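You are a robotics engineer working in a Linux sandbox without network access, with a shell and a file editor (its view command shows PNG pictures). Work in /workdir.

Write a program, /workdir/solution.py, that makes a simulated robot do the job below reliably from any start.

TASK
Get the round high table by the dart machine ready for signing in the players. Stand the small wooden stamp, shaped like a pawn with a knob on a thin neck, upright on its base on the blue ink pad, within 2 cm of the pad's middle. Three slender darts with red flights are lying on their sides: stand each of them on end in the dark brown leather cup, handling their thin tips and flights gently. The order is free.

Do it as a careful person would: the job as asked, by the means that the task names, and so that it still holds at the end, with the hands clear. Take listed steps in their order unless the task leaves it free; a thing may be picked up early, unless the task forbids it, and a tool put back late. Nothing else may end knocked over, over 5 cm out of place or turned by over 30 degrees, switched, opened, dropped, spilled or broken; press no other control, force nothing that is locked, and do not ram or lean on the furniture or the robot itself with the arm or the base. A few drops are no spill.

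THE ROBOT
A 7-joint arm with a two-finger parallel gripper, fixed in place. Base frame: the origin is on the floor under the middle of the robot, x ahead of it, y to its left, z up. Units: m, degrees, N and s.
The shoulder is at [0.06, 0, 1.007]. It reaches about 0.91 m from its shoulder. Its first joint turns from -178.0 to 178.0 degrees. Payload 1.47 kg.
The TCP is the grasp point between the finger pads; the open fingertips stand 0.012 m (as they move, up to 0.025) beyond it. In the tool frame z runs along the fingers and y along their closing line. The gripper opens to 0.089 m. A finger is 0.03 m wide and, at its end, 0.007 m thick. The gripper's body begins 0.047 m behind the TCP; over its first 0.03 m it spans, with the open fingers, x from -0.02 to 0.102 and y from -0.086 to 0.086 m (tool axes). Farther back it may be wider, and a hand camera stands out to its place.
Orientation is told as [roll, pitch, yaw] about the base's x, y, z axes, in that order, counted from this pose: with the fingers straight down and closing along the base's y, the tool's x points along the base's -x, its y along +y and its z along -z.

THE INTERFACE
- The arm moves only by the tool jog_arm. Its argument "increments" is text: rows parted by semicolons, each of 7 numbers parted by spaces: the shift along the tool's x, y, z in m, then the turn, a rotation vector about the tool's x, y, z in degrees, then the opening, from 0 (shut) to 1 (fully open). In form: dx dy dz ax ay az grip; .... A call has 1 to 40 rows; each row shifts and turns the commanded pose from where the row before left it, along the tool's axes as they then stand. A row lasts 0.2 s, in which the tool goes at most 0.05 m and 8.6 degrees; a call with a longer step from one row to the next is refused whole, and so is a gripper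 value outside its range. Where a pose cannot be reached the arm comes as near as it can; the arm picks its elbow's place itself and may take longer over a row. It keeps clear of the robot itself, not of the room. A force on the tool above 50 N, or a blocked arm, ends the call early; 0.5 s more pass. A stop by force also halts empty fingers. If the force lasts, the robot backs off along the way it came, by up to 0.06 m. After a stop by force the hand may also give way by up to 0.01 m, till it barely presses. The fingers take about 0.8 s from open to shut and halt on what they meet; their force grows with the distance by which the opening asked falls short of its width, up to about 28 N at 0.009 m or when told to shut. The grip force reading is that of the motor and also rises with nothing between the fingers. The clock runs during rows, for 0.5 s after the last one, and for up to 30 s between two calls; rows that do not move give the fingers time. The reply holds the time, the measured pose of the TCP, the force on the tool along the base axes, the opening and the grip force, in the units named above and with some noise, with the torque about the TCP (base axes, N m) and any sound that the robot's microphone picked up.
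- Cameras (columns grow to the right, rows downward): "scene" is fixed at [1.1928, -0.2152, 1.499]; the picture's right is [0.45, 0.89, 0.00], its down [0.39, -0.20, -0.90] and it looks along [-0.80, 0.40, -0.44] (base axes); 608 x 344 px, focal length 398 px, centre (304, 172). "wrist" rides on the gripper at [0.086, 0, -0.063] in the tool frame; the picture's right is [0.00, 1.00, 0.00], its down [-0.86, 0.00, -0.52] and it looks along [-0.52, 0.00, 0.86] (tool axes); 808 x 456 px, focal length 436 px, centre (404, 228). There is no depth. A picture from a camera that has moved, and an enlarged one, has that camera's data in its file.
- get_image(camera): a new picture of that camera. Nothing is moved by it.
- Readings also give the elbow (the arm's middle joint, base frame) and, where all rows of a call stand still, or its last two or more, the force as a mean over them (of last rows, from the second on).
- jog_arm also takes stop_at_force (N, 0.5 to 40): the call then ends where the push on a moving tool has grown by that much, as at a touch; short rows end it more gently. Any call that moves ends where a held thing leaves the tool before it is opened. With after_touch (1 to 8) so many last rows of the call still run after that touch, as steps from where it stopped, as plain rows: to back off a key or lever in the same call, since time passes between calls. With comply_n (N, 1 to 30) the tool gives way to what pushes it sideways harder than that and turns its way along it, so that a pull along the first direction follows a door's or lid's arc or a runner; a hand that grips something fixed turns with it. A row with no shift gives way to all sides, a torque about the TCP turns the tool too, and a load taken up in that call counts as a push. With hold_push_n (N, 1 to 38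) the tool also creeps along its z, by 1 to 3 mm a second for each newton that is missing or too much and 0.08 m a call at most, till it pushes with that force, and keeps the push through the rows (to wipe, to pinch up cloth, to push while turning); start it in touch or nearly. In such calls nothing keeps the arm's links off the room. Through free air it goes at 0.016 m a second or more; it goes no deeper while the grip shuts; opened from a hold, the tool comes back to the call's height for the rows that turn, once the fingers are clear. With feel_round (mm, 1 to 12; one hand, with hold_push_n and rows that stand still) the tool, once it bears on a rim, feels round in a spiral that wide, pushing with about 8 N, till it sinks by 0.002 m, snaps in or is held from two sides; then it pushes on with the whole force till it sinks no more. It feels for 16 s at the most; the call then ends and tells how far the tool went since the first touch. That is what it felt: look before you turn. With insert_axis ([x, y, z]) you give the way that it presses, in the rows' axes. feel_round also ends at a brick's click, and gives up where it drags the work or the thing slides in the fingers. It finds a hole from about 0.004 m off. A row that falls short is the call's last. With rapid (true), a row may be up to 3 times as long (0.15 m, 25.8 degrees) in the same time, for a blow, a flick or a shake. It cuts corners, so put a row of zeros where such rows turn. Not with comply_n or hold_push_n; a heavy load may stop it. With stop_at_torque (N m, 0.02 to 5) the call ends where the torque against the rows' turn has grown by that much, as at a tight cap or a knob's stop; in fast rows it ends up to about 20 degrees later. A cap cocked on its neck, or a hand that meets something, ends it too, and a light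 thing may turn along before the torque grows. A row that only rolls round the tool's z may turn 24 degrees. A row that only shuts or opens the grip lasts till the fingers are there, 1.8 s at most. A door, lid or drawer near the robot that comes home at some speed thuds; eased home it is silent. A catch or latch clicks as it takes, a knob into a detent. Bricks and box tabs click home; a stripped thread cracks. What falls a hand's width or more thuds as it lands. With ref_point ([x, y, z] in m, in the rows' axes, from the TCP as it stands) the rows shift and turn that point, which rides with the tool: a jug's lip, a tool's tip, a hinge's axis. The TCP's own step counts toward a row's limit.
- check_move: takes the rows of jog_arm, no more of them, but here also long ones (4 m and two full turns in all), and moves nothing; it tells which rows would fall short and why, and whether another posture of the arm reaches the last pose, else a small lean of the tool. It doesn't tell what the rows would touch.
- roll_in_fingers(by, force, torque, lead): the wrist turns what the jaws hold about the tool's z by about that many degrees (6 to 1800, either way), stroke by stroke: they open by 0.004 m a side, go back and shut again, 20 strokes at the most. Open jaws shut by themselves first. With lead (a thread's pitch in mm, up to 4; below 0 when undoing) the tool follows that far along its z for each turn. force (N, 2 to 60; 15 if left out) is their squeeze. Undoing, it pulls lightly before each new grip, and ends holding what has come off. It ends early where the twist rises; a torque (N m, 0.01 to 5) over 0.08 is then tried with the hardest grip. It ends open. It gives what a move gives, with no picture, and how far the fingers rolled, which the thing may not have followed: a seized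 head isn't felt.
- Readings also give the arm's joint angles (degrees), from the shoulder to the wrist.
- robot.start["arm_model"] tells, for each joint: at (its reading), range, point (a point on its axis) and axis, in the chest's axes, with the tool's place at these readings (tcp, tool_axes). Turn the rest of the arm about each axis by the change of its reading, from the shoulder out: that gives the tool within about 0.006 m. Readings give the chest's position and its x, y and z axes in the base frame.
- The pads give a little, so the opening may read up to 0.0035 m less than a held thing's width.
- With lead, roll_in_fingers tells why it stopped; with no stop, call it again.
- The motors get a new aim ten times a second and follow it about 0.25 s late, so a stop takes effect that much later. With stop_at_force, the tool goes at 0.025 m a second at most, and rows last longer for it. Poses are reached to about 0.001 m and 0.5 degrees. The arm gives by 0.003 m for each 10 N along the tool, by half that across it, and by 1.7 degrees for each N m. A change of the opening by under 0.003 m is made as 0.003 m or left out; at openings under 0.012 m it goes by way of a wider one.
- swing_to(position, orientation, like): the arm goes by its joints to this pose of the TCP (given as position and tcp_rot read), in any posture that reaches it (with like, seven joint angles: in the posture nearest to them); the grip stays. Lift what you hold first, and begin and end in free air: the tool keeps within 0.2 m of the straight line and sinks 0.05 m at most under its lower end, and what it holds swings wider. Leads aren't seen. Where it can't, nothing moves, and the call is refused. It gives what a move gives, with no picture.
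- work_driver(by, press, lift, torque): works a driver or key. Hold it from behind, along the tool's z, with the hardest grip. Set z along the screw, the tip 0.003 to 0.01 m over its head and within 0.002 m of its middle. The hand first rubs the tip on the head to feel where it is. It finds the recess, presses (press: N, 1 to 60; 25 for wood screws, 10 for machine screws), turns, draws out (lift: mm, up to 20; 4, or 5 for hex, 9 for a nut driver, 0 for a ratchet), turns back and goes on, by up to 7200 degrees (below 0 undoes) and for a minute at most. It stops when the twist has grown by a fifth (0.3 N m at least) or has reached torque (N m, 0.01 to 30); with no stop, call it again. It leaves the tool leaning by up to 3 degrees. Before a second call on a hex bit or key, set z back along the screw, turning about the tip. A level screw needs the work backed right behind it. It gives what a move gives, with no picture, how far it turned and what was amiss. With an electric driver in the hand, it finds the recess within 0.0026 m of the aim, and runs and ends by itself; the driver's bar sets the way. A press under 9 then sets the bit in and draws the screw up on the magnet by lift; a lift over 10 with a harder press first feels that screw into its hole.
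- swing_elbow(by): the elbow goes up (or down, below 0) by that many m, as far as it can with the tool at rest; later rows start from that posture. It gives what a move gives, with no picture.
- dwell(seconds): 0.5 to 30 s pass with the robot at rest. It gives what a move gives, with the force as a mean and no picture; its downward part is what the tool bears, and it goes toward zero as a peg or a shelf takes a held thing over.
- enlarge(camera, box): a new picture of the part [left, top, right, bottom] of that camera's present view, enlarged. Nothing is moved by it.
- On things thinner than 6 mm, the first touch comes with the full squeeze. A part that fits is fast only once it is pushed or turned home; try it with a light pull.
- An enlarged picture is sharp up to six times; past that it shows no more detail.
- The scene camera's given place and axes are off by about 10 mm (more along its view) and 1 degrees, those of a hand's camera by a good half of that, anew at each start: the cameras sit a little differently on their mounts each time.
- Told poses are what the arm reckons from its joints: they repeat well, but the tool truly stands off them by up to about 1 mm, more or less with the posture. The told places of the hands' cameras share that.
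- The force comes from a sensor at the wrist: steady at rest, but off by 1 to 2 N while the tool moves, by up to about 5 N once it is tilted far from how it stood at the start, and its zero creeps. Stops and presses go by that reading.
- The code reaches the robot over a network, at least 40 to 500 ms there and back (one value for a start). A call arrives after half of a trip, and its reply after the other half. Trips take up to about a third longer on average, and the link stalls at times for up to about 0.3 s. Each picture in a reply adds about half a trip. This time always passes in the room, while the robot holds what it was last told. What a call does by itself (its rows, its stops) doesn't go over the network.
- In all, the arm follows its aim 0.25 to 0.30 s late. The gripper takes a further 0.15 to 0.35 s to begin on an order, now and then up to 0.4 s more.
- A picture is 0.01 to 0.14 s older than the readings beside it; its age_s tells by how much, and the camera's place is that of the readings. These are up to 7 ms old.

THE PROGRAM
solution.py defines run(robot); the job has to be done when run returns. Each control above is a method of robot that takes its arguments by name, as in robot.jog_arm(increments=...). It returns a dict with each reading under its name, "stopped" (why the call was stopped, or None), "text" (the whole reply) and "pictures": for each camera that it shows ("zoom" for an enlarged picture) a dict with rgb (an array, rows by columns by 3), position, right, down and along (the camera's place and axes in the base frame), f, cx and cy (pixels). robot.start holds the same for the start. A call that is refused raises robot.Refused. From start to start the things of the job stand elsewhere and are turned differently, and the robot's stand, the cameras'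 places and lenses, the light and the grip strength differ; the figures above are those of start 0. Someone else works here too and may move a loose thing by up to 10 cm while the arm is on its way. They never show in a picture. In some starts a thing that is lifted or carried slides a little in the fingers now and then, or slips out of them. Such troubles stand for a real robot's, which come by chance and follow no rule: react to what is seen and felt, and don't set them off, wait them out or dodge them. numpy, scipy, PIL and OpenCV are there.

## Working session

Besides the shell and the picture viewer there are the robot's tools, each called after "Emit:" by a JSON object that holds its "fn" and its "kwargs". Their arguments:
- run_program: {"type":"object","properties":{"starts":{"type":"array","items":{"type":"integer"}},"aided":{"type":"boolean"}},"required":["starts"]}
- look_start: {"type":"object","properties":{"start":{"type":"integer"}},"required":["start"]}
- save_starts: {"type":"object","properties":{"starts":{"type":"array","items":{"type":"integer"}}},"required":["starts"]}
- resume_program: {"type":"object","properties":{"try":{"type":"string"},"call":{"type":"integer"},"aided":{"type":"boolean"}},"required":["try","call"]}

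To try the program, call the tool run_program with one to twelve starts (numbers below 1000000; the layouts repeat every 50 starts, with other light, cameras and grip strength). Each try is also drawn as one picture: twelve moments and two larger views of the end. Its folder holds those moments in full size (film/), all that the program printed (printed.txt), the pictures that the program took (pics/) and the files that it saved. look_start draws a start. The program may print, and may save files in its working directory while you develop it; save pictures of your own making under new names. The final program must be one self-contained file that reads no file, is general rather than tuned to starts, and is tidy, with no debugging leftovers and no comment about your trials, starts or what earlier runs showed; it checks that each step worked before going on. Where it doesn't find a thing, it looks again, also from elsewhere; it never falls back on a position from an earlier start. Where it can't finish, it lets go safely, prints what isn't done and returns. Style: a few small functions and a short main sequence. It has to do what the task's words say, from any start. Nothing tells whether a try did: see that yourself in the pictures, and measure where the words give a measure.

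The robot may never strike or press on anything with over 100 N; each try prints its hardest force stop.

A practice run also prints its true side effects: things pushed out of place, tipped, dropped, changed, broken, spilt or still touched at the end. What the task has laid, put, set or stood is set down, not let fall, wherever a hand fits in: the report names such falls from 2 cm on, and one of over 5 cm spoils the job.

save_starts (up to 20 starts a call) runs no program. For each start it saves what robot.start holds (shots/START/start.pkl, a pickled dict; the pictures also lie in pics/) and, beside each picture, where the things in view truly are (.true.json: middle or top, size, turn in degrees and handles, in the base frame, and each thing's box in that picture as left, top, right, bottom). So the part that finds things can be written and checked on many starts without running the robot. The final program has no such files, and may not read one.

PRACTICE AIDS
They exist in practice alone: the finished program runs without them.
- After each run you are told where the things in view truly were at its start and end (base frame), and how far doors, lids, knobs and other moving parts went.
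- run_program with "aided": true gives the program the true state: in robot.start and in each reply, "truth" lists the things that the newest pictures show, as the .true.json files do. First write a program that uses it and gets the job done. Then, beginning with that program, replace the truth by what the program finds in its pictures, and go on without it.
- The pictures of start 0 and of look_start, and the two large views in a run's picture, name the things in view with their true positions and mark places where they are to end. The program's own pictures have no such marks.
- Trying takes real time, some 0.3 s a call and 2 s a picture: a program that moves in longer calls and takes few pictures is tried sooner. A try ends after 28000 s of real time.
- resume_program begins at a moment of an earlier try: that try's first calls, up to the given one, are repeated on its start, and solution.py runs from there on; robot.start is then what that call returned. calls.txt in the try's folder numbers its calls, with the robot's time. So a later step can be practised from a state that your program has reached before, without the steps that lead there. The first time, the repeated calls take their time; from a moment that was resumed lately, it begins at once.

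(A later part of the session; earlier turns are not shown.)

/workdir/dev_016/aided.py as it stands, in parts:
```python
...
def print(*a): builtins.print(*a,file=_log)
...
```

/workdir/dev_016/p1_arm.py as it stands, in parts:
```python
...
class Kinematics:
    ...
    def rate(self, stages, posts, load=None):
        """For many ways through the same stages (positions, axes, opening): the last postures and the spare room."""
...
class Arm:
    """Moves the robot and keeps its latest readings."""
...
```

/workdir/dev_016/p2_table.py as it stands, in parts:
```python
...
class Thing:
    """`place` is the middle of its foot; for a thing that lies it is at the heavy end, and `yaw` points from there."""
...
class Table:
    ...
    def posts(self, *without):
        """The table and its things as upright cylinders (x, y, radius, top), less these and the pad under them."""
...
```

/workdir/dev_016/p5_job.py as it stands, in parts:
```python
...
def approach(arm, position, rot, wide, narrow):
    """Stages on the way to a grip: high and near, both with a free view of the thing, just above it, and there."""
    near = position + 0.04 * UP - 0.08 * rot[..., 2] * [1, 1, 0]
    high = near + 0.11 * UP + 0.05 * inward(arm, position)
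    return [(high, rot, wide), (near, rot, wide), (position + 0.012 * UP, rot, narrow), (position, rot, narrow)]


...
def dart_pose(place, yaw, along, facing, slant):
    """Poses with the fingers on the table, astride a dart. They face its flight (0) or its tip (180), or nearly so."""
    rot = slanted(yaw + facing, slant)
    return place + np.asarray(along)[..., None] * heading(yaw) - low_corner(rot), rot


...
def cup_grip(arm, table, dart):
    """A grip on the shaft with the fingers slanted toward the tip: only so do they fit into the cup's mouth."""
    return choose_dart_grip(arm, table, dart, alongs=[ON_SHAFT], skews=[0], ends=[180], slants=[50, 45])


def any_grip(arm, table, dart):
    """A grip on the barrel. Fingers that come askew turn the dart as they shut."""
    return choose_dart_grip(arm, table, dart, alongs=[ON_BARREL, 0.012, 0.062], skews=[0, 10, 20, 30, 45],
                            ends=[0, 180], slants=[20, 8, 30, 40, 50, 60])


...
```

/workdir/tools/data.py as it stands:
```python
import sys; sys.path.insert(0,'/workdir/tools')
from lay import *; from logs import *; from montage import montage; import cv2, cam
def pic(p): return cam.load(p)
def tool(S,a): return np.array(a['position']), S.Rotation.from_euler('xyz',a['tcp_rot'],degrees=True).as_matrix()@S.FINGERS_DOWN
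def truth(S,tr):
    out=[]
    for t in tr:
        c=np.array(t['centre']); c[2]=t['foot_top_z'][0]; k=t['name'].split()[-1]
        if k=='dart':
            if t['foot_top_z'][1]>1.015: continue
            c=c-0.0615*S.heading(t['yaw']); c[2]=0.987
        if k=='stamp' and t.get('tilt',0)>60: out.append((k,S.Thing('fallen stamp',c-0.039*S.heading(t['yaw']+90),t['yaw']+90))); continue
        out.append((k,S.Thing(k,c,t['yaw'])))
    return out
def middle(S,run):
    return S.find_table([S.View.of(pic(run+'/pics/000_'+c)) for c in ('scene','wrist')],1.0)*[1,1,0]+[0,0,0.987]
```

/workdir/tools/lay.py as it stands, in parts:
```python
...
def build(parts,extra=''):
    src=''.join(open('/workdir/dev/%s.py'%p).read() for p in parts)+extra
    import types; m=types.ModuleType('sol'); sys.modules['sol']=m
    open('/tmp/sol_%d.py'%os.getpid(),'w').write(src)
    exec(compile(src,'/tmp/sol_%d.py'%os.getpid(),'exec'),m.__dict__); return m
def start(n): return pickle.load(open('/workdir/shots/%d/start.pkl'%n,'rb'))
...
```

```bash
cd /workdir; cat dev/p1_arm.py dev/p2_table.py
```

```text
"""Stands the stamp on the ink pad and the three darts, tips down, in the leather cup.

The hand's camera looks the table over before every step. A step stands the stamp on the pad, stands one dart in the
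cup, or lays a dart so that it can be taken for the cup. A step that goes wrong is begun anew after another look.
"""
from contextlib import suppress
from dataclasses import dataclass, field, replace
from itertools import product

import cv2
import numpy as np
from scipy import ndimage
from scipy.optimize import least_squares
from scipy.spatial.transform import Rotation

UP = np.array([0.0, 0.0, 1.0])
FINGERS_DOWN = np.diag([-1.0, 1.0, -1.0])

# The hand, in the tool frame (m).
FULL_OPENING, LOOKING, NARROW = 0.089, 0.045, 0.018
FINGER_HALF, FINGER_THICK, FINGER_END = 0.016, 0.007, 0.0245
CAMERA_AT = np.array([0.086, 0.0, -0.063])
CAMERA_SLANT = 31.1

# The things (m). Places on a dart are counted from the barrel's front end, where the tip begins.
DARTS = 3
TABLE_RADIUS, HIGH_TABLE = 0.30, 1.0  # its height is measured later
TIP, BARREL_END, SHAFT_END, DART_END = -0.022, 0.050, 0.088, 0.123
DART_AXIS, FLIGHT_HALF = 0.005, 0.015
CUP_HEIGHT, CUP_FLOOR, CUP_RADIUS, CUP_INSIDE = 0.090, 0.004, 0.0375, 0.034
PAD_SIZE, PAD_HEIGHT = (0.100, 0.070), 0.013
STAMP_BASE, KNOB_HEIGHT = ((-0.031, -0.016, 0.0), (0.031, 0.016, 0.022)), 0.062


class Trouble(Exception):
    """A step did not work out."""


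# ---------------------------------------------------------------- geometry

def unit(v):
    return v / np.linalg.norm(v, axis=-1, keepdims=True)


def heading(degrees):
    angle = np.radians(degrees)
    return np.stack([np.cos(angle), np.sin(angle), 0 * angle], -1)


def bearing(v):
    return np.degrees(np.arctan2(v[..., 1], v[..., 0]))


def wrapped(degrees, period=360.0):
    return (degrees + period / 2) % period - period / 2


def turn(axis, degrees):
    return Rotation.from_rotvec(np.radians(np.asarray(degrees, float))[..., None] * axis).as_matrix()


def slanted(azimuth, slant):
    """Tool axes with the fingers `slant` degrees off straight down, toward `azimuth`.

    The closing line is level. The camera is above the fingers for a positive slant, under them for a negative one.
    """
    return turn(UP, azimuth) @ turn(np.array([0.0, -1.0, 0.0]), slant) @ np.diag([1.0, -1.0, -1.0])


def level_distance(a, b):
    return np.linalg.norm((np.asarray(a) - b)[..., :2], axis=-1)


def box_points(low, high, spacing=0.02):
    counts = np.ceil((np.subtract(high, low)) / spacing).astype(int) + 1
    return np.array(list(product(*map(np.linspace, low, high, counts))))


def finger_points(opening):
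    inner = opening / 2
    one = np.vstack([box_points((-FINGER_HALF, inner, -0.022), (FINGER_HALF, inner + FINGER_THICK, FINGER_END), 0.008),
                     box_points((-0.008, inner + 0.014, -0.022), (0.008, inner + 0.014, 0.012), 0.008)])
    return np.vstack([one, one * [1, -1, 1]])


def body_points(opening):
    knuckle = opening / 2 + 0.052
    return np.vstack([box_points((-0.008, -knuckle, -0.065), (0.008, knuckle, -0.037)),
                      box_points((-0.026, -0.051, -0.085), (0.026, 0.051, -0.047)),
                      box_points((-0.056, -0.018, -0.125), (-0.056, 0.018, -0.085)),
                      box_points((-0.038, -0.051, -0.175), (0.038, 0.051, -0.100), 0.026),
                      box_points((0.076, -0.014, -0.105), (0.110, 0.014, -0.069))])


def gap_to(posts, points, radii=0.0):
    """Least distance of each set of points (or balls) from upright cylinders, given as rows of x, y, radius, top."""
    least = np.full(points.shape[:-2], np.inf)
    for x, y, radius, top in posts:
        aside = np.hypot(points[..., 0] - x, points[..., 1] - y) - radius
        above = points[..., 2] - top
        gap = np.hypot(aside.clip(0), above.clip(0)) + np.maximum(aside, above).clip(None, 0)
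        least = np.minimum(least, (gap - radii).min(-1))
    return least


# ---------------------------------------------------------------- the arm

class Kinematics:
    """The arm's model. Every method works on many postures (radians) at once."""

    LINK_RADII = np.repeat([0.058, 0.053, 0.050, 0.043], [9, 6, 3, 5])

    def __init__(self, start):
        model, chest = start["arm_model"], np.array(start["chest position"])
        self.rest = np.radians(model["at"])
        self.points, self.axes = np.array(model["point"]) + chest, unit(np.array(model["axis"]))
        self.tcp = np.array(model["tcp"]) + chest
        self.tool = Rotation.from_matrix(np.array(model["tool_axes"]).T).as_matrix()
        self.shoulder = self.points[0]
        self.low, self.high = np.radians(np.array(model["range"]) + [8, -8]).T
        self.low[[3, 5]] = np.radians([33, 12])  # keeps the elbow and the wrist from going straight

    def forward(self, q):
        rot, shift, points, axes = np.tile(np.eye(3), (len(q), 1, 1)), np.zeros((len(q), 3)), [], []
        for point, axis, angle in zip(self.points, self.axes, (q - self.rest).T):
            points.append(rot @ point + shift)
            axes.append(rot @ axis)
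            rot = rot @ Rotation.from_rotvec(np.outer(angle, axis)).as_matrix()
            shift = points[-1] - rot @ point
        return rot @ self.tcp + shift, rot @ self.tool, np.stack(points, 1), np.stack(axes, 1)

    def refine(self, q, position, rot, rounds=25, elbow_up=0.0):
        """Postures near q for these poses, and whether each pose is reached."""
        for left in range(rounds, 0, -1):
            tcp, tool, points, axes = self.forward(q)
            miss = np.hstack([position - tcp, 0.3 * Rotation.from_matrix(rot @ tool.transpose(0, 2, 1)).as_rotvec()])
            effect = np.concatenate([np.cross(axes, tcp[:, None] - points), 0.3 * axes], 2)
            wish = -q * np.eye(7)[2] * elbow_up * (left > 10)
            stiff = effect.transpose(0, 2, 1) @ effect + 3e-4 * np.eye(6)
            step = wish + (effect @ np.linalg.solve(stiff, (miss - (wish[:, None] @ effect)[:, 0])[..., None]))[..., 0]
            q = q + step / np.maximum(1, np.abs(step).max(1, keepdims=True) / 0.4)
            q[:, :6] = q[:, :6].clip(self.low[:6], self.high[:6])
        return q, np.linalg.norm(miss, axis=1) < 5e-4

    def solve(self, position, rot):
        """Elbow-up postures for these poses, and whether each pose is reached."""
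        q = np.tile(np.radians([0.0, 10, 0, 75, 0, 80, 0]), (len(position), 1))
        q[:, 0] = np.radians(bearing(position - self.shoulder))
        camera_side = np.einsum("ni,nij->nj", rot[:, :, 0], self.forward(q)[1])
        q[:, 6] = np.radians(bearing(camera_side))
        q, reached = self.refine(q, position, rot, 45, 0.3)
        q[:, 6] = wrapped(q[:, 6], 2 * np.pi)
        return q, reached

    def links(self, q):
        """Centres of the balls that cover the upper arm, elbow, forearm, wrist and flange."""
        tcp, tool, points, axes = self.forward(q)
        spots = ([points[:, 1] + s * axes[:, 2] for s in (0.10, 0.16, 0.22, 0.27)]
                 + [points[:, 1] + 0.07 * axes[:, 2] + 0.075 * axes[:, 1]]
                 + [points[:, 3] + s * axes[:, 3] for s in (-0.08, -0.03, 0.02)]
                 + [points[:, 4] - 0.26 * axes[:, 4] - 0.075 * axes[:, 3]]
                 + [points[:, 4] - s * axes[:, 4] for s in np.linspace(0.05, 0.30, 6)]
                 + [points[:, 5] + s * axes[:, 5] for s in (-0.05, 0.0, 0.05)]
                 + [tcp - s * tool[:, :, 2] for s in (0.18, 0.21, 0.24, 0.275)]
                 + [(points[:, 5] + tcp - 0.18 * tool[:, :, 2]) / 2])
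        return np.stack(spots, 1)

    def room(self, q, opening, posts, load=None):
        """Spare room of each posture. The first post is the table, which the fingers and a load may touch."""
        tcp, tool = self.forward(q)[:2]
        small = finger_points(opening) if load is None else np.vstack([finger_points(opening), load])
        small, body = (tcp[:, None] + part @ tool.transpose(0, 2, 1) for part in (small, body_points(opening)))
        return np.min([gap_to(posts[1:], small), gap_to(posts, body) - 0.007,
                       gap_to(posts, self.links(q), self.LINK_RADII) - 0.012], axis=0)

    def rate(self, stages, posts, load=None):
        """For many ways through the same stages (positions, axes, opening): the last postures and the spare room."""
        q, spare = None, np.inf
        for position, rot, opening in stages:
            q, reached = self.solve(position, rot) if q is None else self.refine(q, position, rot)
            reached &= (self.low[6] < q[:, 6]) & (q[:, 6] < self.high[6])
            room = np.full(len(q), -np.inf)
            if reached.any():
                room[reached] = self.room(q[reached], opening, posts, load)
            spare = np.minimum(spare, room)
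        return q, spare


class Arm:
    """Moves the robot and keeps its latest readings."""

    def __init__(self, robot):
        self.robot, self.reading = robot, robot.start
        self.model = Kinematics(robot.start)
        self.aim = self.position, self.rot
        self.opening = FULL_OPENING
        self.load = None  # points of the held thing, in the tool frame
        self.taken = None  # the posture and pose in which it was taken

    @property
    def position(self):
        return np.array(self.reading["position"], float)

    @property
    def rot(self):
        return Rotation.from_euler("xyz", self.reading["tcp_rot"], degrees=True).as_matrix() @ FINGERS_DOWN

    @property
    def posture(self):
        return np.radians(self.reading["joint angles"])

    def note(self, reading, position, rot):
        """Takes in a move's reply and tells whether the tool got to its aim."""
        self.reading = reading
        arrived = not reading["stopped"] and np.linalg.norm(self.position - position) < 0.004
        self.aim = (position, rot) if arrived else (self.position, self.rot)
        if self.load is not None and reading["opening"] < 0.0015:
            self.load = None
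            raise Trouble("the held thing left the fingers")
        return arrived

    def glide(self, position, rot=None, opening=None, step=0.025, **guard):
        """A straight move; tells whether it got to its end."""
        here, axes = self.aim
        rot = axes if rot is None else rot
        self.opening = self.opening if opening is None else opening
        spin = Rotation.from_matrix(axes.T @ rot).as_rotvec(degrees=True)
        count = int(np.clip(np.ceil(max(np.linalg.norm(position - here) / step, np.linalg.norm(spin) / 5)), 1, 40))
        rows = [[*(position - here) / count @ axes @ turn(spin, k / count), *spin / count, self.opening / FULL_OPENING]
                for k in range(count)]
        text = "; ".join(" ".join(f"{value:.6f}" for value in row) for row in rows)
        return self.note(self.robot.jog_arm(increments=text, **guard), position, rot)

    def move(self, position, rot=None, opening=None, step=0.025):
        if not self.glide(position, rot, opening, step) and np.linalg.norm(self.position - position) > 0.008:
            raise Trouble("a move fell short")

    def feel(self, position, rot=None, force=2.0, step=0.002):
        """A slow move that ends at a touch; tells whether there was one."""
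        self.glide(position, rot, step=step, stop_at_force=force)
        return bool(self.reading["stopped"])

    def draw_back(self, distance):
        """Away from where the fingers point, as far as the arm can."""
        self.glide(self.aim[0] - distance * self.aim[1][:, 2])

    def jaws(self, opening):
        self.glide(*self.aim, opening)
        return self.reading["opening"]

    def let_go(self, opening):
        self.load = None
        self.jaws(opening)

    def route(self, goal, posts):
        """Postures that take the tool to a goal posture along a line, arched as little as clears everything."""
        start, model, posts = self.posture, self.model, posts[:1] + posts
        ends = model.forward(np.array([start, goal]))[0]
        wanted = min(0.015, model.room(np.array([start, goal]), self.opening, posts, self.load).min() - 0.003)
        best, most = None, min(0.0, wanted)
        even = list(np.linspace(0, 1, int(np.abs(goal - start).max() / 1.0) + 2))
        shapes = even, [0] + even, even + [1], [0] + even + [1]
        for arch, shares in product((0.0, 0.03, 0.06, 0.10, 0.15, 0.20, 0.27), shapes):
            share = np.array(shares)[:, None]
            way, line = start + share * (goal - start), ends[0] + share * (ends[1] - ends[0])
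            line[:, 2] = line[:, 2].clip(ends[:, 2].min() + arch)
            position, rot = model.forward(way)[:2]
            exact, reached = model.refine(way, line, rot)
            way[:, 1] -= (line - position)[:, 2] / level_distance(position, model.shoulder)
            way[reached] = exact[reached]
            way[:, 6] = way[:, 6].clip(-3.0, 3.0)
            way[0], way[-1] = start, goal
            fine = np.vstack([np.linspace(a, b, 12) for a, b in zip(way, way[1:])])
            if (spare := model.room(fine, self.opening, posts, self.load).min()) > most:
                best, most = way[1:], spare
                if spare > wanted:
                    break
        if best is None:
            raise Trouble("there is no clear way for the arm")
        return best

    def travel(self, goal, posts):
        way = self.route(goal, posts)
        for q, position, rot in zip(way, *self.model.forward(way)[:2]):
            self.swing(q, position, rot)

    def swing(self, q, position, rot):
        angles = Rotation.from_matrix(rot @ FINGERS_DOWN).as_euler("xyz", degrees=True)
        try:
            reading = self.robot.swing_to(position=position.tolist(), orientation=angles.tolist(),
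                                          like=np.degrees(q).tolist())
        except self.robot.Refused:
            return self.move(position, rot)
        if not self.note(reading, position, rot) and reading["stopped"]:
            raise Trouble(f"a swing was stopped: {reading['stopped']}")


# ---------------------------------------------------------------- what is where

# Upright cylinders that cover each thing: x and y in the thing's axes, radius, height.
POSTS = {
    "cup": [(0, 0, CUP_RADIUS, CUP_HEIGHT)],
    "pad": [(x, 0, 0.043, PAD_HEIGHT) for x in (-0.025, 0.025)],
    "stamp": [(x, 0, 0.022, 0.022) for x in (-0.016, 0.016)] + [(0, 0, 0.016, 0.078)],
    "fallen stamp": [(0.011, y, 0.016, 0.032) for y in (-0.02, 0.02)]
                    + [(x, 0, 0.016, 0.032) for x in (0.02, 0.04, 0.062)],
    "token": [(0, 0, 0.014, 0.003)],
    "dart": [(x, 0, 0.006, 0.010) for x in np.arange(-0.015, 0.09, 0.012)]
            + [(x, 0, 0.018, 0.010) for x in (0.098, 0.114)],
}


@dataclass(eq=False)
class Thing:
    """`place` is the middle of its foot; for a thing that lies it is at the heavy end, and `yaw` points from there."""
    shape: str
    place: np.ndarray
    yaw: float = 0.0
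    doubt: float = np.inf  # grows with the distance and slant from which it was seen

    kind = property(lambda self: self.shape.split()[-1])
    axes = property(lambda self: turn(UP, self.yaw))
    mark = property(lambda self: self.spots(PATTERNS[self.shape].centre))  # the middle of its first outline

    def at(self, along):
        return self.place + np.multiply.outer(along, heading(self.yaw))

    def spots(self, points):
        return self.place + points @ self.axes.T

    def matches(self, other):
        crosswise = self.kind == "dart" and abs(wrapped(self.yaw - other.yaw)) > 15
        return self.kind == other.kind and not crosswise and level_distance(self.mark, other.mark) < 0.014


@dataclass
class Table:
    middle: np.ndarray
    things: list = field(default_factory=list)  # without the darts in the cup and what the hand holds
    in_cup: int = 0
    flights: np.ndarray = field(default_factory=lambda: np.zeros((0, 3)))  # seen above the cup, from its middle

    def one(self, kind):
        return next((thing for thing in self.things if thing.kind == kind), None)

    cup = property(lambda self: self.one("cup"))
    pad = property(lambda self: self.one("pad"))
    stamp = property(lambda self: self.one("stamp"))
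    darts = property(lambda self: [thing for thing in self.things if thing.kind == "dart"])

    def note(self, new):
        """Takes in a sighting, unless there is a surer one of the same thing."""
        old = next((old for old in self.things if old.matches(new) or old.kind == new.kind != "dart"), None)
        if old is None:
            self.things.append(replace(new))
        elif new.doubt < old.doubt:
            vars(old).update(vars(new))

    def posts(self, *without):
        """The table and its things as upright cylinders (x, y, radius, top), less these and the pad under them."""
        posts = [(*self.middle[:2], TABLE_RADIUS + 0.015, self.middle[2])]
        without += (self.pad,) * any(thing.place[2] > self.middle[2] + PAD_HEIGHT / 2 for thing in without)
        for thing in (thing for thing in self.things if thing not in without):
            for along, aside, radius, height in POSTS[thing.shape]:
                x, y, top = thing.spots([along, aside, height])
                posts.append((x, y, radius, top))
            if thing.kind == "cup":
                spots = thing.place + np.unique((self.flights / 0.012).round(), axis=0) * 0.012
                posts += [(x, y, 0.010, thing.place[2] + DART_END + 0.004) for x, y, _ in spots]
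        return posts

    def on_pad(self, points):
        """Whether any of these points is over the pad."""
        pad = self.pad
        return pad and (np.abs((points - pad.place) @ pad.axes)[:, :2] < np.divide(PAD_SIZE, 2)).all(1).any()

    def all_found(self):
        return None not in (self.cup, self.pad, self.stamp) and len(self.darts) + self.in_cup >= DARTS

    def stamp_stands(self):
        return (None not in (self.stamp, self.pad) and self.stamp.shape == "stamp"
                and level_distance(self.stamp.place, self.pad.place) < 0.014)
```

```bash
cd /workdir; cat dev/p4_eye.py; cat tools/lay.py; cat tools/t_stuck.py
```

```text
# ---------------------------------------------------------------- looking

MOUNT_SPREAD = np.array([0.004, 0.004, 0.008, 0.009, 0.009, 0.009])  # m and radians


def inward(arm, position):
    return unit((arm.model.shoulder - position) * [1, 1, 0])


def adjusted(views, marks, seen, mount, height):
    """The mount and the table's height with which each mark falls on the pixels where it was seen."""
    def misfit(x):
        cameras = [view.remounted(x[:6]) for view in views]
        places = np.column_stack([x[7:].reshape(-1, 2), np.array(marks)[:, 2] - height + x[6]])
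        pixels = [cameras[view].pixels(places[mark]) - pixel for view, mark, pixel in seen]
        return np.concatenate([*np.multiply(pixels, 2), x[:6] / MOUNT_SPREAD, [(x[6] - HIGH_TABLE) / 0.05]])

    guess = np.concatenate([mount, [height], *(mark[:2] for mark in marks)])
    x = least_squares(misfit, guess, loss="cauchy", f_scale=2.5, x_scale=0.001).x
    return x[:6], x[6]


class Eye:
    """Looks with the hand's camera."""

    def __init__(self, arm):
        self.arm, self.mount = arm, np.zeros(6)
        self.doubted = []  # sightings that could not be followed up, or that the fingers did not bear out

    def aim(self, table, target, distance, azimuth=0, slant=CAMERA_SLANT):
        """Brings the camera above a target, leaning outward no more than it must; tells whether it could."""
        out = bearing(-inward(self.arm, target))
        rot = turn(heading(out - 90), np.arange(0.0, 56, 5)) @ slanted(out + azimuth, slant)
        along = rot @ turn(heading(-90), CAMERA_SLANT) @ UP
        position = target - distance * along - rot @ CAMERA_AT
        q, spare = self.arm.model.rate([(position, rot, FULL_OPENING)], table.posts())
        if spare.max() > 0.02:
            self.arm.travel(q[(spare > 0.02).argmax()], table.posts())
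            if self.arm.load is None and self.arm.opening < FULL_OPENING:
                self.arm.jaws(FULL_OPENING)
        return spare.max() > 0.02

    def shoot(self):
        """A view as the camera's told place gives it, and the fingers that stand in it."""
        arm = self.arm
        fingers = np.split(finger_points(arm.reading["opening"]), 2)
        fingers = [arm.position + np.vstack([finger, finger - 0.02 * UP]) @ arm.rot.T for finger in fingers]
        return View.of(arm.robot.get_image(camera="wrist")["pictures"]["wrist"]), fingers

    def clear(self, view, fingers):
        return view.remounted(self.mount).without(fingers, 12)

    def view(self):
        return self.clear(*self.shoot())

    def confirm(self, table, thing):
        """Measures a thing anew. If it seems gone the step ends, unless a close look has since found it there."""
        view, pattern = self.view(), PATTERNS[thing.shape]
        again = pattern.fit(view, thing.mark, thing.yaw + np.arange(-8, 9, 2))[1]
        if again.matches(thing) and pattern.suits(view, again, np.mean):
            table.note(again)
        elif pattern.share(view, thing) > pattern.in_sight + 0.1 and not any(map(thing.matches, self.doubted)):
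            self.doubted.append(replace(thing))
            raise Trouble(f"the {thing.kind} is no longer where it was")

    def overviews(self, table):
        return [(table.middle + shift * inward(self.arm, table.middle), 0.44) for shift in (0.13, -0.13)]

    def calibrate(self, table):
        """Finds how the camera sits on its mount, and the table's height, from things seen from several sides."""
        shots = [self.shoot() for vantage in self.overviews(table) if self.aim(table, *vantage)]
        for shot in shots:
            sightings(self.clear(*shot), table)
        target = np.mean([thing.at(0.05) for thing in table.things if thing.kind != "cup"] or [table.middle], 0)
        sides = [(target, 0.30, 90, 15), (target, 0.30, 0, 50), (target, 0.30, -90, 15)]
        shots += [self.shoot() for vantage in sides if self.aim(table, *vantage)]
        for _ in range(3):
            views = [self.clear(*shot) for shot in shots]
            table.middle, table.things, marks, seen = find_table(views, table.middle[2]), [], [], []
            for index, view in enumerate(views):
                for thing in sightings(view, table):
                    if thing.kind != "stamp" and PATTERNS[thing.shape].share(view, thing) > 0.9:
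                        gaps = [np.linalg.norm(thing.mark - other) for other in marks] + [0.025]
                        seen.append((index, np.argmin(gaps), view.pixels(thing.mark)))
                        marks += [thing.mark] * int(np.argmin(gaps) == len(marks))
            if len(seen) < len(marks) + 3:
                raise Trouble("too little was seen to set the camera by")
            told = [view for view, _ in shots]
            self.mount, table.middle[2] = adjusted(told, marks, seen, self.mount, table.middle[2])

    def inspect(self, table, fresh, thing):
        """Puts what is seen from close above in the place of a first sighting; returns it if it bears that out."""
        if not self.aim(table, thing.mark, 0.25):
            return thing
        fresh.things.remove(thing)
        sightings(view := self.view(), fresh)
        nearby = (new for new in fresh.things if level_distance(new.place, thing.place) < 0.04)
        again = next((new for new in nearby if new.kind == thing.kind), None)
        if again and again.kind == "cup":
            grid = level_grid(again.mark + 0.005 * UP, 0.056, 0.002)
            red = ndimage.binary_opening(view.sample(RED, grid) > 0.6) & (level_distance(grid, again.place) < 0.056)
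            table.flights = grid[red] - again.place
        return again

    def unsure(self, table):
        """The sightings that want a close look. From afar, flights in the cup can pass for a lying dart's."""
        kinds = ["stamp", "cup"] + ["dart"] * (len(table.darts) + table.in_cup > DARTS)
        return [thing for thing in table.things if thing.kind in kinds or any(map(thing.matches, self.doubted))]

    def survey(self, table):
        """Looks the table over afresh, and from nearer and other sides for as long as something is missing."""
        fresh, sure = Table(table.middle, in_cup=table.in_cup), []
        for vantage in self.overviews(table):
            if self.aim(table, *vantage):
                sightings(self.view(), fresh)
        spots = [old.mark for old in table.things if old.kind != "token" and not any(map(old.matches, fresh.things))]
        spots += list(table.middle + 0.17 * heading(np.arange(0.0, 360, 60)))
        for slant, spot in product((CAMERA_SLANT, 55), spots):
            for _ in range(6):
                if unsure := [thing for thing in self.unsure(fresh) if thing not in sure]:
                    sure.append(self.inspect(table, fresh, unsure[-1]))
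            if fresh.all_found():
                break
            if self.aim(table, spot, 0.30, 0, slant):
                sightings(self.view(), fresh)
        table.things = fresh.things
import json,pickle,numpy as np,sys,os
def build(parts,extra=''):
    src=''.join(open('/workdir/dev/%s.py'%p).read() for p in parts)+extra
    import types; m=types.ModuleType('sol'); sys.modules['sol']=m
    open('/tmp/sol_%d.py'%os.getpid(),'w').write(src)
    exec(compile(src,'/tmp/sol_%d.py'%os.getpid(),'exec'),m.__dict__); return m
def start(n): return pickle.load(open('/workdir/shots/%d/start.pkl'%n,'rb'))
def things(n):
    a=json.load(open('/workdir/shots/%d/pics/000_scene.true.json'%n))['things']
    for t in json.load(open('/workdir/shots/%d/pics/000_wrist.true.json'%n))['things']:
        if not any(np.allclose(t['centre'],o['centre'],atol=2e-3) for o in a): a.append(t)
    return a
def table(S,n,st=None):
    st=st or start(n)
    T=S.Table(S.find_table([S.View.of(p) for p in st["pictures"].values()],1.0)); T.middle[2]=0.987
    for t in things(n):
        c=np.array(t['centre']); c[2]=t['foot_top_z'][0]; k=t['name'].split()[-1]
        if k=='dart': T.things.append(S.Thing(k,c-0.0615*S.heading(t['yaw']),t['yaw']))
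        else: T.things.append(S.Thing(k,c,t['yaw']))
    return T
import sys; sys.path.insert(0,'/workdir/tools')
from lay import *
from multiprocessing import Pool
import types
S=build(['p1_arm','p2_table','p3_see','p4_eye','p5_job'])
def one(n):
    st=start(n); arm=S.Arm(types.SimpleNamespace(start=st)); rng=np.random.default_rng(n); out=[]
    for trial in range(12):
        T=table(S,n,st)
        if len(T.darts)<3 or not(T.cup and T.pad and T.stamp): return []
        T.stamp.place,T.stamp.yaw=T.pad.place+0.013*S.UP,T.pad.yaw
        ds=T.darts; rng.shuffle(ds); k=rng.integers(0,3)
        for d in ds[1:1+k]: T.things.remove(d)
        T.flights=np.array([0.03*S.heading(a+b) for a in rng.uniform(0,360,k) for b in(-20,0,20)]).reshape(-1,3)
        d=ds[0]; home=d.at(0.06); T.things.remove(d)
        while True:
            s=rng.uniform(0,1); c=home*(1-s)+T.cup.place*s+np.r_[rng.normal(0,0.04,2),0]; yaw=rng.uniform(0,360)
            new=S.Thing('dart',c-0.05*S.heading(yaw),yaw); pts=new.at(np.linspace(-0.02,0.123,15))
            if S.gap_to(T.posts(*T.darts,T.pad,T.one('token') or T.pad)[1:],pts+0.004*S.UP)>0.004 and not T.on_pad(pts) and S.level_distance(pts[2:7],T.middle).max()<0.29: break
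        T.things.append(new)
        while T.darts:
            ok=[x for x in T.darts if S.cup_grip(arm,T,x) or S.any_grip(arm,T,x) or S.tight_grip(arm,T,x)]
            if not ok: break
            for x in ok: T.things.remove(x)
        out.append((n,trial,T if T.darts else None))
    return out
if __name__=='__main__':
    R=sum(Pool(2).map(one,range(40),1),[]); bad=[r for r in R if r[2]]; print(len(R),len(bad))
    for n,t,T in bad:
        print(n,t,len(T.darts),[('cup %.0f pad %.0f reach %.2f'%(1000*(S.level_distance(x.at(np.linspace(0,.088,12)),T.cup.place).min()-.0375),1000*S.level_distance(x.at(np.linspace(0,.088,12)),T.pad.place).min(),S.level_distance(x.at(0.03),np.array([.06,0,0])))) for x in T.darts])
    pickle.dump([(n,T.middle,[vars(x) for x in T.things],T.flights) for n,t,T in bad],open('/tmp/stuck.pkl','wb'))
```

```bash
cd /workdir; ls runs | tail -20; ls runs/017_start942962; sed -n 430,470p runs/017_start942962/calls.txt | cut -c1-260; head -c 1500 runs/017_start942962/printed.txt
```

```text
014_start46
014_start47
014_start48
014_start49
015_start48
016_start46
016_start47
016_start49
017_start19234
017_start450393
017_start521795
017_start547185
017_start554679
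017_start645044
017_start697154
017_start78959
017_start8013
017_start806483
017_start852562
017_start942962
calls.txt
film
film.png
pics
printed.txt
solution.py
430 785.5 s swing_to
431 785.9 s get_image
432 789.7 s swing_to
433 790.0 s get_image
434 793.9 s swing_to
435 794.3 s get_image
436 798.7 s swing_to
437 800.3 s jog_arm
438 800.6 s get_image
439 802.2 s jog_arm
440 804.1 s swing_to
441 805.8 s jog_arm
442 806.1 s get_image
443 809.9 s swing_to
444 810.2 s get_image
445 814.1 s swing_to
446 814.4 s get_image
447 818.6 s swing_to
448 818.9 s get_image
449 823.3 s swing_to
450 825.2 s jog_arm
451 825.5 s get_image
452 827.1 s jog_arm
453 829.0 s swing_to
454 830.9 s jog_arm
455 831.2 s get_image
456 835.1 s swing_to
457 835.4 s get_image
458 839.1 s swing_to
459 839.5 s get_image
460 843.9 s swing_to
461 844.2 s get_image
462 848.5 s swing_to
463 850.1 s jog_arm
464 850.5 s get_image
465 852.1 s jog_arm
Starting the step anew: the fingers missed the dart.
Starting the step anew: something is in the hand's way.
Starting the step anew: something is in the hand's way.
Starting the step anew: something is in the hand's way.
Starting the step anew: something is in the hand's way.
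Starting the step anew: something is in the hand's way.
Starting the step anew: something is in the hand's way.
Starting the step anew: something is in the hand's way.
Starting the step anew: something is in the hand's way.
Starting the step anew: something is in the hand's way.
Starting the step anew: something is in the hand's way.
Starting the step anew: something is in the hand's way.
Starting the step anew: something is in the hand's way.
Starting the step anew: something is in the hand's way.
Starting the step anew: something is in the hand's way.
Starting the step anew: something is in the hand's way.
Starting the step anew: something is in the hand's way.
Starting the step anew: something is in the hand's way.
Starting the step anew: something is in the hand's way.
Starting the step anew: something is in the hand's way.
Starting the step anew: something is in the hand's way.
Starting the step anew: something is in the hand's way.
Starting the step anew: something is in the hand's way.
Starting the step anew: something is in the hand's way.
Starting the step anew: something is in the hand's way.
Starting the step anew: something is in the hand's way.
Not done: 2 of the darts not seen to go into th
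```

```bash
cd /workdir; cat > /tmp/t1.py <<'E'
import sys; sys.path.insert(0,'/workdir/tools')
from lay import *
import types
S=build(['p1_arm','p2_table','p3_see','p4_eye','p5_job'])
st=start(12); arm=S.Arm(types.SimpleNamespace(start=st))
z=0.987
for px,py,yaw in ((0.761,0.181,180.5),(0.7605,0.181,180),(0.762,0.181,181),(0.759,0.181,181),(0.757,0.181,181)):
    T=S.Table(np.array([0.592,0.24,z]),in_cup=1)
    T.things=[S.Thing('cup',np.array([0.607,0.053,z])),S.Thing('pad',np.array([0.601,0.357,z]),0),S.Thing('stamp',np.array([0.601,0.357,z+0.013]),0),
      S.Thing('dart',np.array([px,py,z]),yaw),S.Thing('dart',np.array([0.703,0.32,z]),307),S.Thing('token',np.array([0.711,0.429,z]))]
    d=T.darts[0]
    g=S.cup_grip(arm,T,d); print('cup grip',g, 'any',S.any_grip(arm,T,d))
    for g in ((0.074,180,50),(0.074,180,45)):
        stages=S.approach(arm,*(p[None] for p in S.dart_pose(d.place,d.yaw,*g)),S.LOOKING,S.NARROW)
        for k in range(4):
            q,sp=arm.model.rate(stages[k:],T.posts(d)); q1,sp1=arm.model.rate(stages[k:k+1],T.posts(d))
            print('  ',g,k,np.degrees(q).round(0),sp.round(4),'| alone',np.degrees(q1).round(0),sp1.round(4))
E
python /tmp/t1.py
```

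```text
cup grip (np.float64(0.074), np.float64(180.0), np.float64(50.0)) any (np.float64(0.03), np.float64(180.0), np.float64(20.0))
   (0.074, 180, 50) 0 [[ 11.  10.   3. 115. -62.  13.  71.]] [0.0108] | alone [[ 21. -19.   0. 125. -33.  30.  43.]] [0.0786]
   (0.074, 180, 50) 1 [[ 16.  10.  -2. 115. -61.  12.  70.]] [0.0108] | alone [[ 17.  -4.   0. 126. -54.  16.  64.]] [0.0108]
   (0.074, 180, 50) 2 [[ 15.  10.  -1. 115. -61.  12.  70.]] [0.0235] | alone [[ 15.   9.  -0. 115. -58.  13.  66.]] [0.0235]
   (0.074, 180, 50) 3 [[ 15.  10.  -0. 115. -62.  12.  70.]] [0.0235] | alone [[ 15.  10.  -0. 115. -62.  12.  70.]] [0.0235]
   (0.074, 180, 45) 0 [[ 16.  10.  -0. 114. -43.  16.  53.]] [0.0093] | alone [[ 22. -16.   0. 120. -26.  36.  37.]] [0.0777]
   (0.074, 180, 45) 1 [[ 17.  10.  -2. 114. -42.  16.  52.]] [0.0093] | alone [[ 19.  -2.   0. 123. -39.  20.  50.]] [0.0093]
   (0.074, 180, 45) 2 [[ 17.  10.  -1. 114. -43.  16.  53.]] [0.0252] | alone [[ 16.   9.  -0. 113. -40.  17.  50.]] [0.0252]
   (0.074, 180, 45) 3 [[ 16.  10.  -0. 114. -43.  16.  53.]] [0.0252] | alone [[ 16.  10.  -0. 114. -43.  16.  53.]] [0.0252]
cup grip (np.float64(0.074), np.float64(180.0), np.float64(50.0)) any (np.float64(0.03), np.float64(180.0), np.float64(20.0))
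   (0.074, 180, 50) 0 [[ 12.  10.   3. 115. -63.  13.  71.]] [0.0124] | alone [[ 22. -19.   0. 125. -34.  31.  44.]] [0.0794]
   (0.074, 180, 50) 1 [[ 16.  10.  -2. 115. -61.  13.  71.]] [0.0124] | alone [[ 18.  -4.   0. 125. -55.  17.  65.]] [0.0124]
   (0.074, 180, 50) 2 [[ 16.  10.  -1. 115. -62.  13.  71.]] [0.0244] | alone [[ 15.   9.  -0. 115. -58.  14.  67.]] [0.0244]
   (0.074, 180, 50) 3 [[ 15.  10.  -0. 115. -62.  13.  71.]] [0.0244] | alone [[ 15.  10.  -0. 115. -62.  13.  71.]] [0.0244]
   (0.074, 180, 45) 0 [[ 16.  10.  -0. 114. -44.  16.  54.]] [0.011] | alone [[ 22. -16.   0. 119. -26.  36.  38.]] [0.0785]
   (0.074, 180, 45) 1 [[ 18.  10.  -2. 114. -43.  16.  54.]] [0.011] | alone [[ 19.  -2.   0. 122. -40.  21.  51.]] [0.011]
   (0.074, 180, 45) 2 [[ 17.  10.  -1. 114. -43.  16.  54.]] [0.026] | alone [[ 16.   9.  -0. 113. -41.  18.  51.]] [0.026]
   (0.074, 180, 45) 3 [[ 16.  10.  -0. 114. -44.  17.  54.]] [0.026] | alone [[ 16.  10.  -0. 114. -44.  17.  54.]] [0.026]
cup grip (np.float64(0.074), np.float64(180.0), np.float64(50.0)) any (np.float64(0.03), np.float64(180.0), np.float64(20.0))
   (0.074, 180, 50) 0 [[ 11.  10.   4. 115. -62.  12.  70.]] [0.0093] | alone [[ 21. -19.   0. 125. -32.  29.  42.]] [0.0776]
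   (0.074, 180, 50) 1 [[ 15.  10.  -1. 115. -61.  12.  69.]] [-inf] | alone [[ 17.  -4.   0. 126. -54.  15.  63.]] [0.0093]
   (0.074, 180, 50) 2 [[ 14.  10.  -0. 115. -61.  12.  69.]] [-inf] | alone [[ 15.   9.  -0. 115. -57.  12.  65.]] [0.0228]
   (0.074, 180, 50) 3 [[ 14.  10.   0. 115. -61.  12.  69.]] [-inf] | alone [[ 14.  10.   0. 115. -61.  12.  69.]] [-inf]
   (0.074, 180, 45) 0 [[ 16.  10.  -0. 114. -42.  16.  51.]] [0.0075] | alone [[ 21. -16.   0. 120. -25.  36.  35.]] [0.0769]
   (0.074, 180, 45) 1 [[ 17.  10.  -2. 114. -41.  15.  51.]] [0.0075] | alone [[ 18.  -2.   0. 123. -38.  20.  49.]] [0.0075]
   (0.074, 180, 45) 2 [[ 17.  10.  -1. 114. -42.  15.  51.]] [0.0247] | alone [[ 16.  10.  -0. 113. -39.  17.  49.]] [0.0247]
   (0.074, 180, 45) 3 [[ 16.  10.  -0. 114. -42.  16.  51.]] [0.0247] | alone [[ 16.  10.  -0. 114. -42.  16.  51.]] [0.0247]
cup grip (np.float64(0.074), np.float64(180.0), np.float64(50.0)) any (np.float64(0.03), np.float64(180.0), np.float64(20.0))
   (0.074, 180, 50) 0 [[ 11.  10.   4. 115. -63.  12.  70.]] [0.0099] | alone [[ 21. -19.   0. 125. -32.  30.  42.]] [0.0782]
   (0.074, 180, 50) 1 [[ 15.  10.  -1. 116. -61.  12.  69.]] [-inf] | alone [[ 17.  -4.   0. 126. -54.  15.  63.]] [0.0099]
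   (0.074, 180, 50) 2 [[ 15.  10.  -0. 116. -61.  12.  70.]] [-inf] | alone [[ 15.   8.  -0. 116. -57.  12.  66.]] [0.022]
   (0.074, 180, 50) 3 [[ 14.  10.   0. 116. -62.  12.  70.]] [-inf] | alone [[ 14.  10.   0. 116. -62.  12.  70.]] [-inf]
   (0.074, 180, 45) 0 [[ 16.  10.   0. 114. -42.  15.  52.]] [0.0083] | alone [[ 21. -16.   0. 120. -25.  36.  36.]] [0.0774]
   (0.074, 180, 45) 1 [[ 17.  10.  -2. 115. -42.  15.  52.]] [0.0083] | alone [[ 18.  -3.   0. 123. -38.  20.  49.]] [0.0083]
   (0.074, 180, 45) 2 [[ 17.  10.  -1. 115. -42.  15.  52.]] [0.0237] | alone [[ 16.   9.  -0. 114. -40.  17.  49.]] [0.0237]
   (0.074, 180, 45) 3 [[ 16.  10.  -0. 114. -42.  15.  52.]] [0.0237] | alone [[ 16.  10.  -0. 114. -42.  15.  52.]] [0.0237]
cup grip (np.float64(0.074), np.float64(180.0), np.float64(50.0)) any (np.float64(0.03), np.float64(180.0), np.float64(20.0))
   (0.074, 180, 50) 0 [[ 10.   9.   4. 116. -63.  12.  71.]] [0.0104] | alone [[ 21. -20.   0. 126. -32.  30.  42.]] [0.0787]
   (0.074, 180, 50) 1 [[ 15.   9.  -1. 116. -62.  12.  70.]] [-inf] | alone [[ 17.  -5.   0. 127. -54.  15.  64.]] [0.0104]
   (0.074, 180, 50) 2 [[ 15.   9.  -0. 116. -62.  12.  70.]] [-inf] | alone [[ 15.   8.  -0. 116. -58.  12.  66.]] [0.0215]
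   (0.074, 180, 50) 3 [[ 14.   9.   0. 116. -62.  12.  70.]] [-inf] | alone [[ 14.   9.   0. 116. -62.  12.  70.]] [-inf]
   (0.074, 180, 45) 0 [[ 16.  10.   0. 115. -43.  15.  52.]] [0.0089] | alone [[ 21. -17.   0. 120. -25.  36.  36.]] [0.0777]
   (0.074, 180, 45) 1 [[ 17.  10.  -2. 115. -42.  15.  52.]] [0.0089] | alone [[ 18.  -3.   0. 124. -39.  20.  49.]] [0.0089]
   (0.074, 180, 45) 2 [[ 17.  10.  -1. 115. -42.  15.  52.]] [0.0231] | alone [[ 16.   9.  -0. 114. -40.  17.  49.]] [0.0231]
   (0.074, 180, 45) 3 [[ 16.  10.  -0. 115. -43.  15.  52.]] [0.0231] | alone [[ 16.  10.  -0. 115. -43.  15.  52.]] [0.0231]
```

```bash
cd /workdir; cat tools/ed.py; cat build.sh; cat tools/replay.py; for s in 942962 645044 697154; do echo == $s; head -5 runs/017_start$s/printed.txt | cut -c1-200; ls runs/017_start$s/pics | head -3; ls runs/017_start$s/pics | wc -l; done
```

```text
def sub(path,old,new):
    s=open(path).read(); assert s.count(old)==1,(path,old,s.count(old)); open(path,'w').write(s.replace(old,new))
def between(path,a,b,new):
    s=open(path).read(); i=s.index(a); j=s.index(b,i) if b else len(s); open(path,'w').write(s[:i]+new+s[j:])
A='dev/p1_arm.py'; T='dev/p2_table.py'; V='dev/p3_see.py'; Y='dev/p4_eye.py'; J='dev/p5_job.py'; D='dev/debug.py'
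#!/bin/sh
cd /workdir; cat dev/p1_arm.py dev/p2_table.py dev/p3_see.py dev/p4_eye.py dev/p5_job.py $( [ "$1" = debug ] && echo dev/debug.py ) > solution.py; python3 -m py_compile solution.py && wc -l solution.py
from data import *
import glob,types,warnings; warnings.simplefilter('ignore')
S=build(['p1_arm','p2_table','p3_see','p4_eye','p5_job'])
def shot(path):
    p=pic(path[:-4]); v=S.View.of(p)
    mountrot=np.column_stack([[0,1,0],[-np.cos(np.radians(31.1)),0,-np.sin(np.radians(31.1))],[-np.sin(np.radians(31.1)),0,np.cos(np.radians(31.1))]])
    rot=v.axes@mountrot.T; pos=v.position-rot@S.CAMERA_AT
    return v,[pos+np.vstack([f,f-0.02*S.UP])@rot.T for f in np.split(S.finger_points(0.089),2)]
def setup(run):
    calls=[l.split() for l in open(run+'/calls.txt')]
    imgs=[int(c[0]) for c in calls if c[-1]=='get_image']; pics=sorted(glob.glob(run+'/pics/*_wrist.png'))[1:]
    eye=S.Eye(None); it=iter(pics); eye.shoot=lambda:shot(next(it)); eye.aim=lambda *a:True; eye.overviews=lambda t:[(),()]
    T=S.Table(S.find_table([S.View.of(pic(run+'/pics/000_'+c)) for c in ('scene','wrist')],1.0)); eye.calibrate(T)
    return eye,T,dict(zip(imgs,pics))
if __name__=='__main__':
    eye,T,P=setup(sys.argv[1]); print(eye.mount,T.middle); ims=[]; F=S.Table(T.middle)
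    for w in map(int,sys.argv[2:]):
        v=eye.clear(*shot(P[w])); im=(255*(cv2.imread(P[w])/255.)**0.8).astype(np.uint8)
        for t in S.sightings(v,F):
            print(w,t.shape,t.place.round(3),round(t.yaw),round(t.doubt,2))
            for o in S.PATTERNS[t.shape].outlines:
                for q in v.pixels(t.spots(o.far)): cv2.circle(im,tuple(np.round(q).astype(int)),1,(0,255,0),-1)
        ims.append(im)
    montage(ims,'view/m.png',2 if len(ims)<7 else 3,1.0 if len(ims)<7 else 0.7,sys.argv[2:])
== 942962
Starting the step anew: the fingers missed the dart.
Starting the step anew: something is in the hand's way.
Starting the step anew: something is in the hand's way.
Starting the step anew: something is in the hand's way.
Starting the step anew: something is in the hand's way.
000_scene.json
000_scene.png
000_wrist.json
330
== 645044
Starting the step anew: the fingers missed the dart.
Starting the step anew: the held thing left the fingers.
Done.
000_scene.json
000_scene.png
000_wrist.json
168
== 697154
Starting the step anew: the fingers missed the dart.
Done.
000_scene.json
000_scene.png
000_wrist.json
132
```

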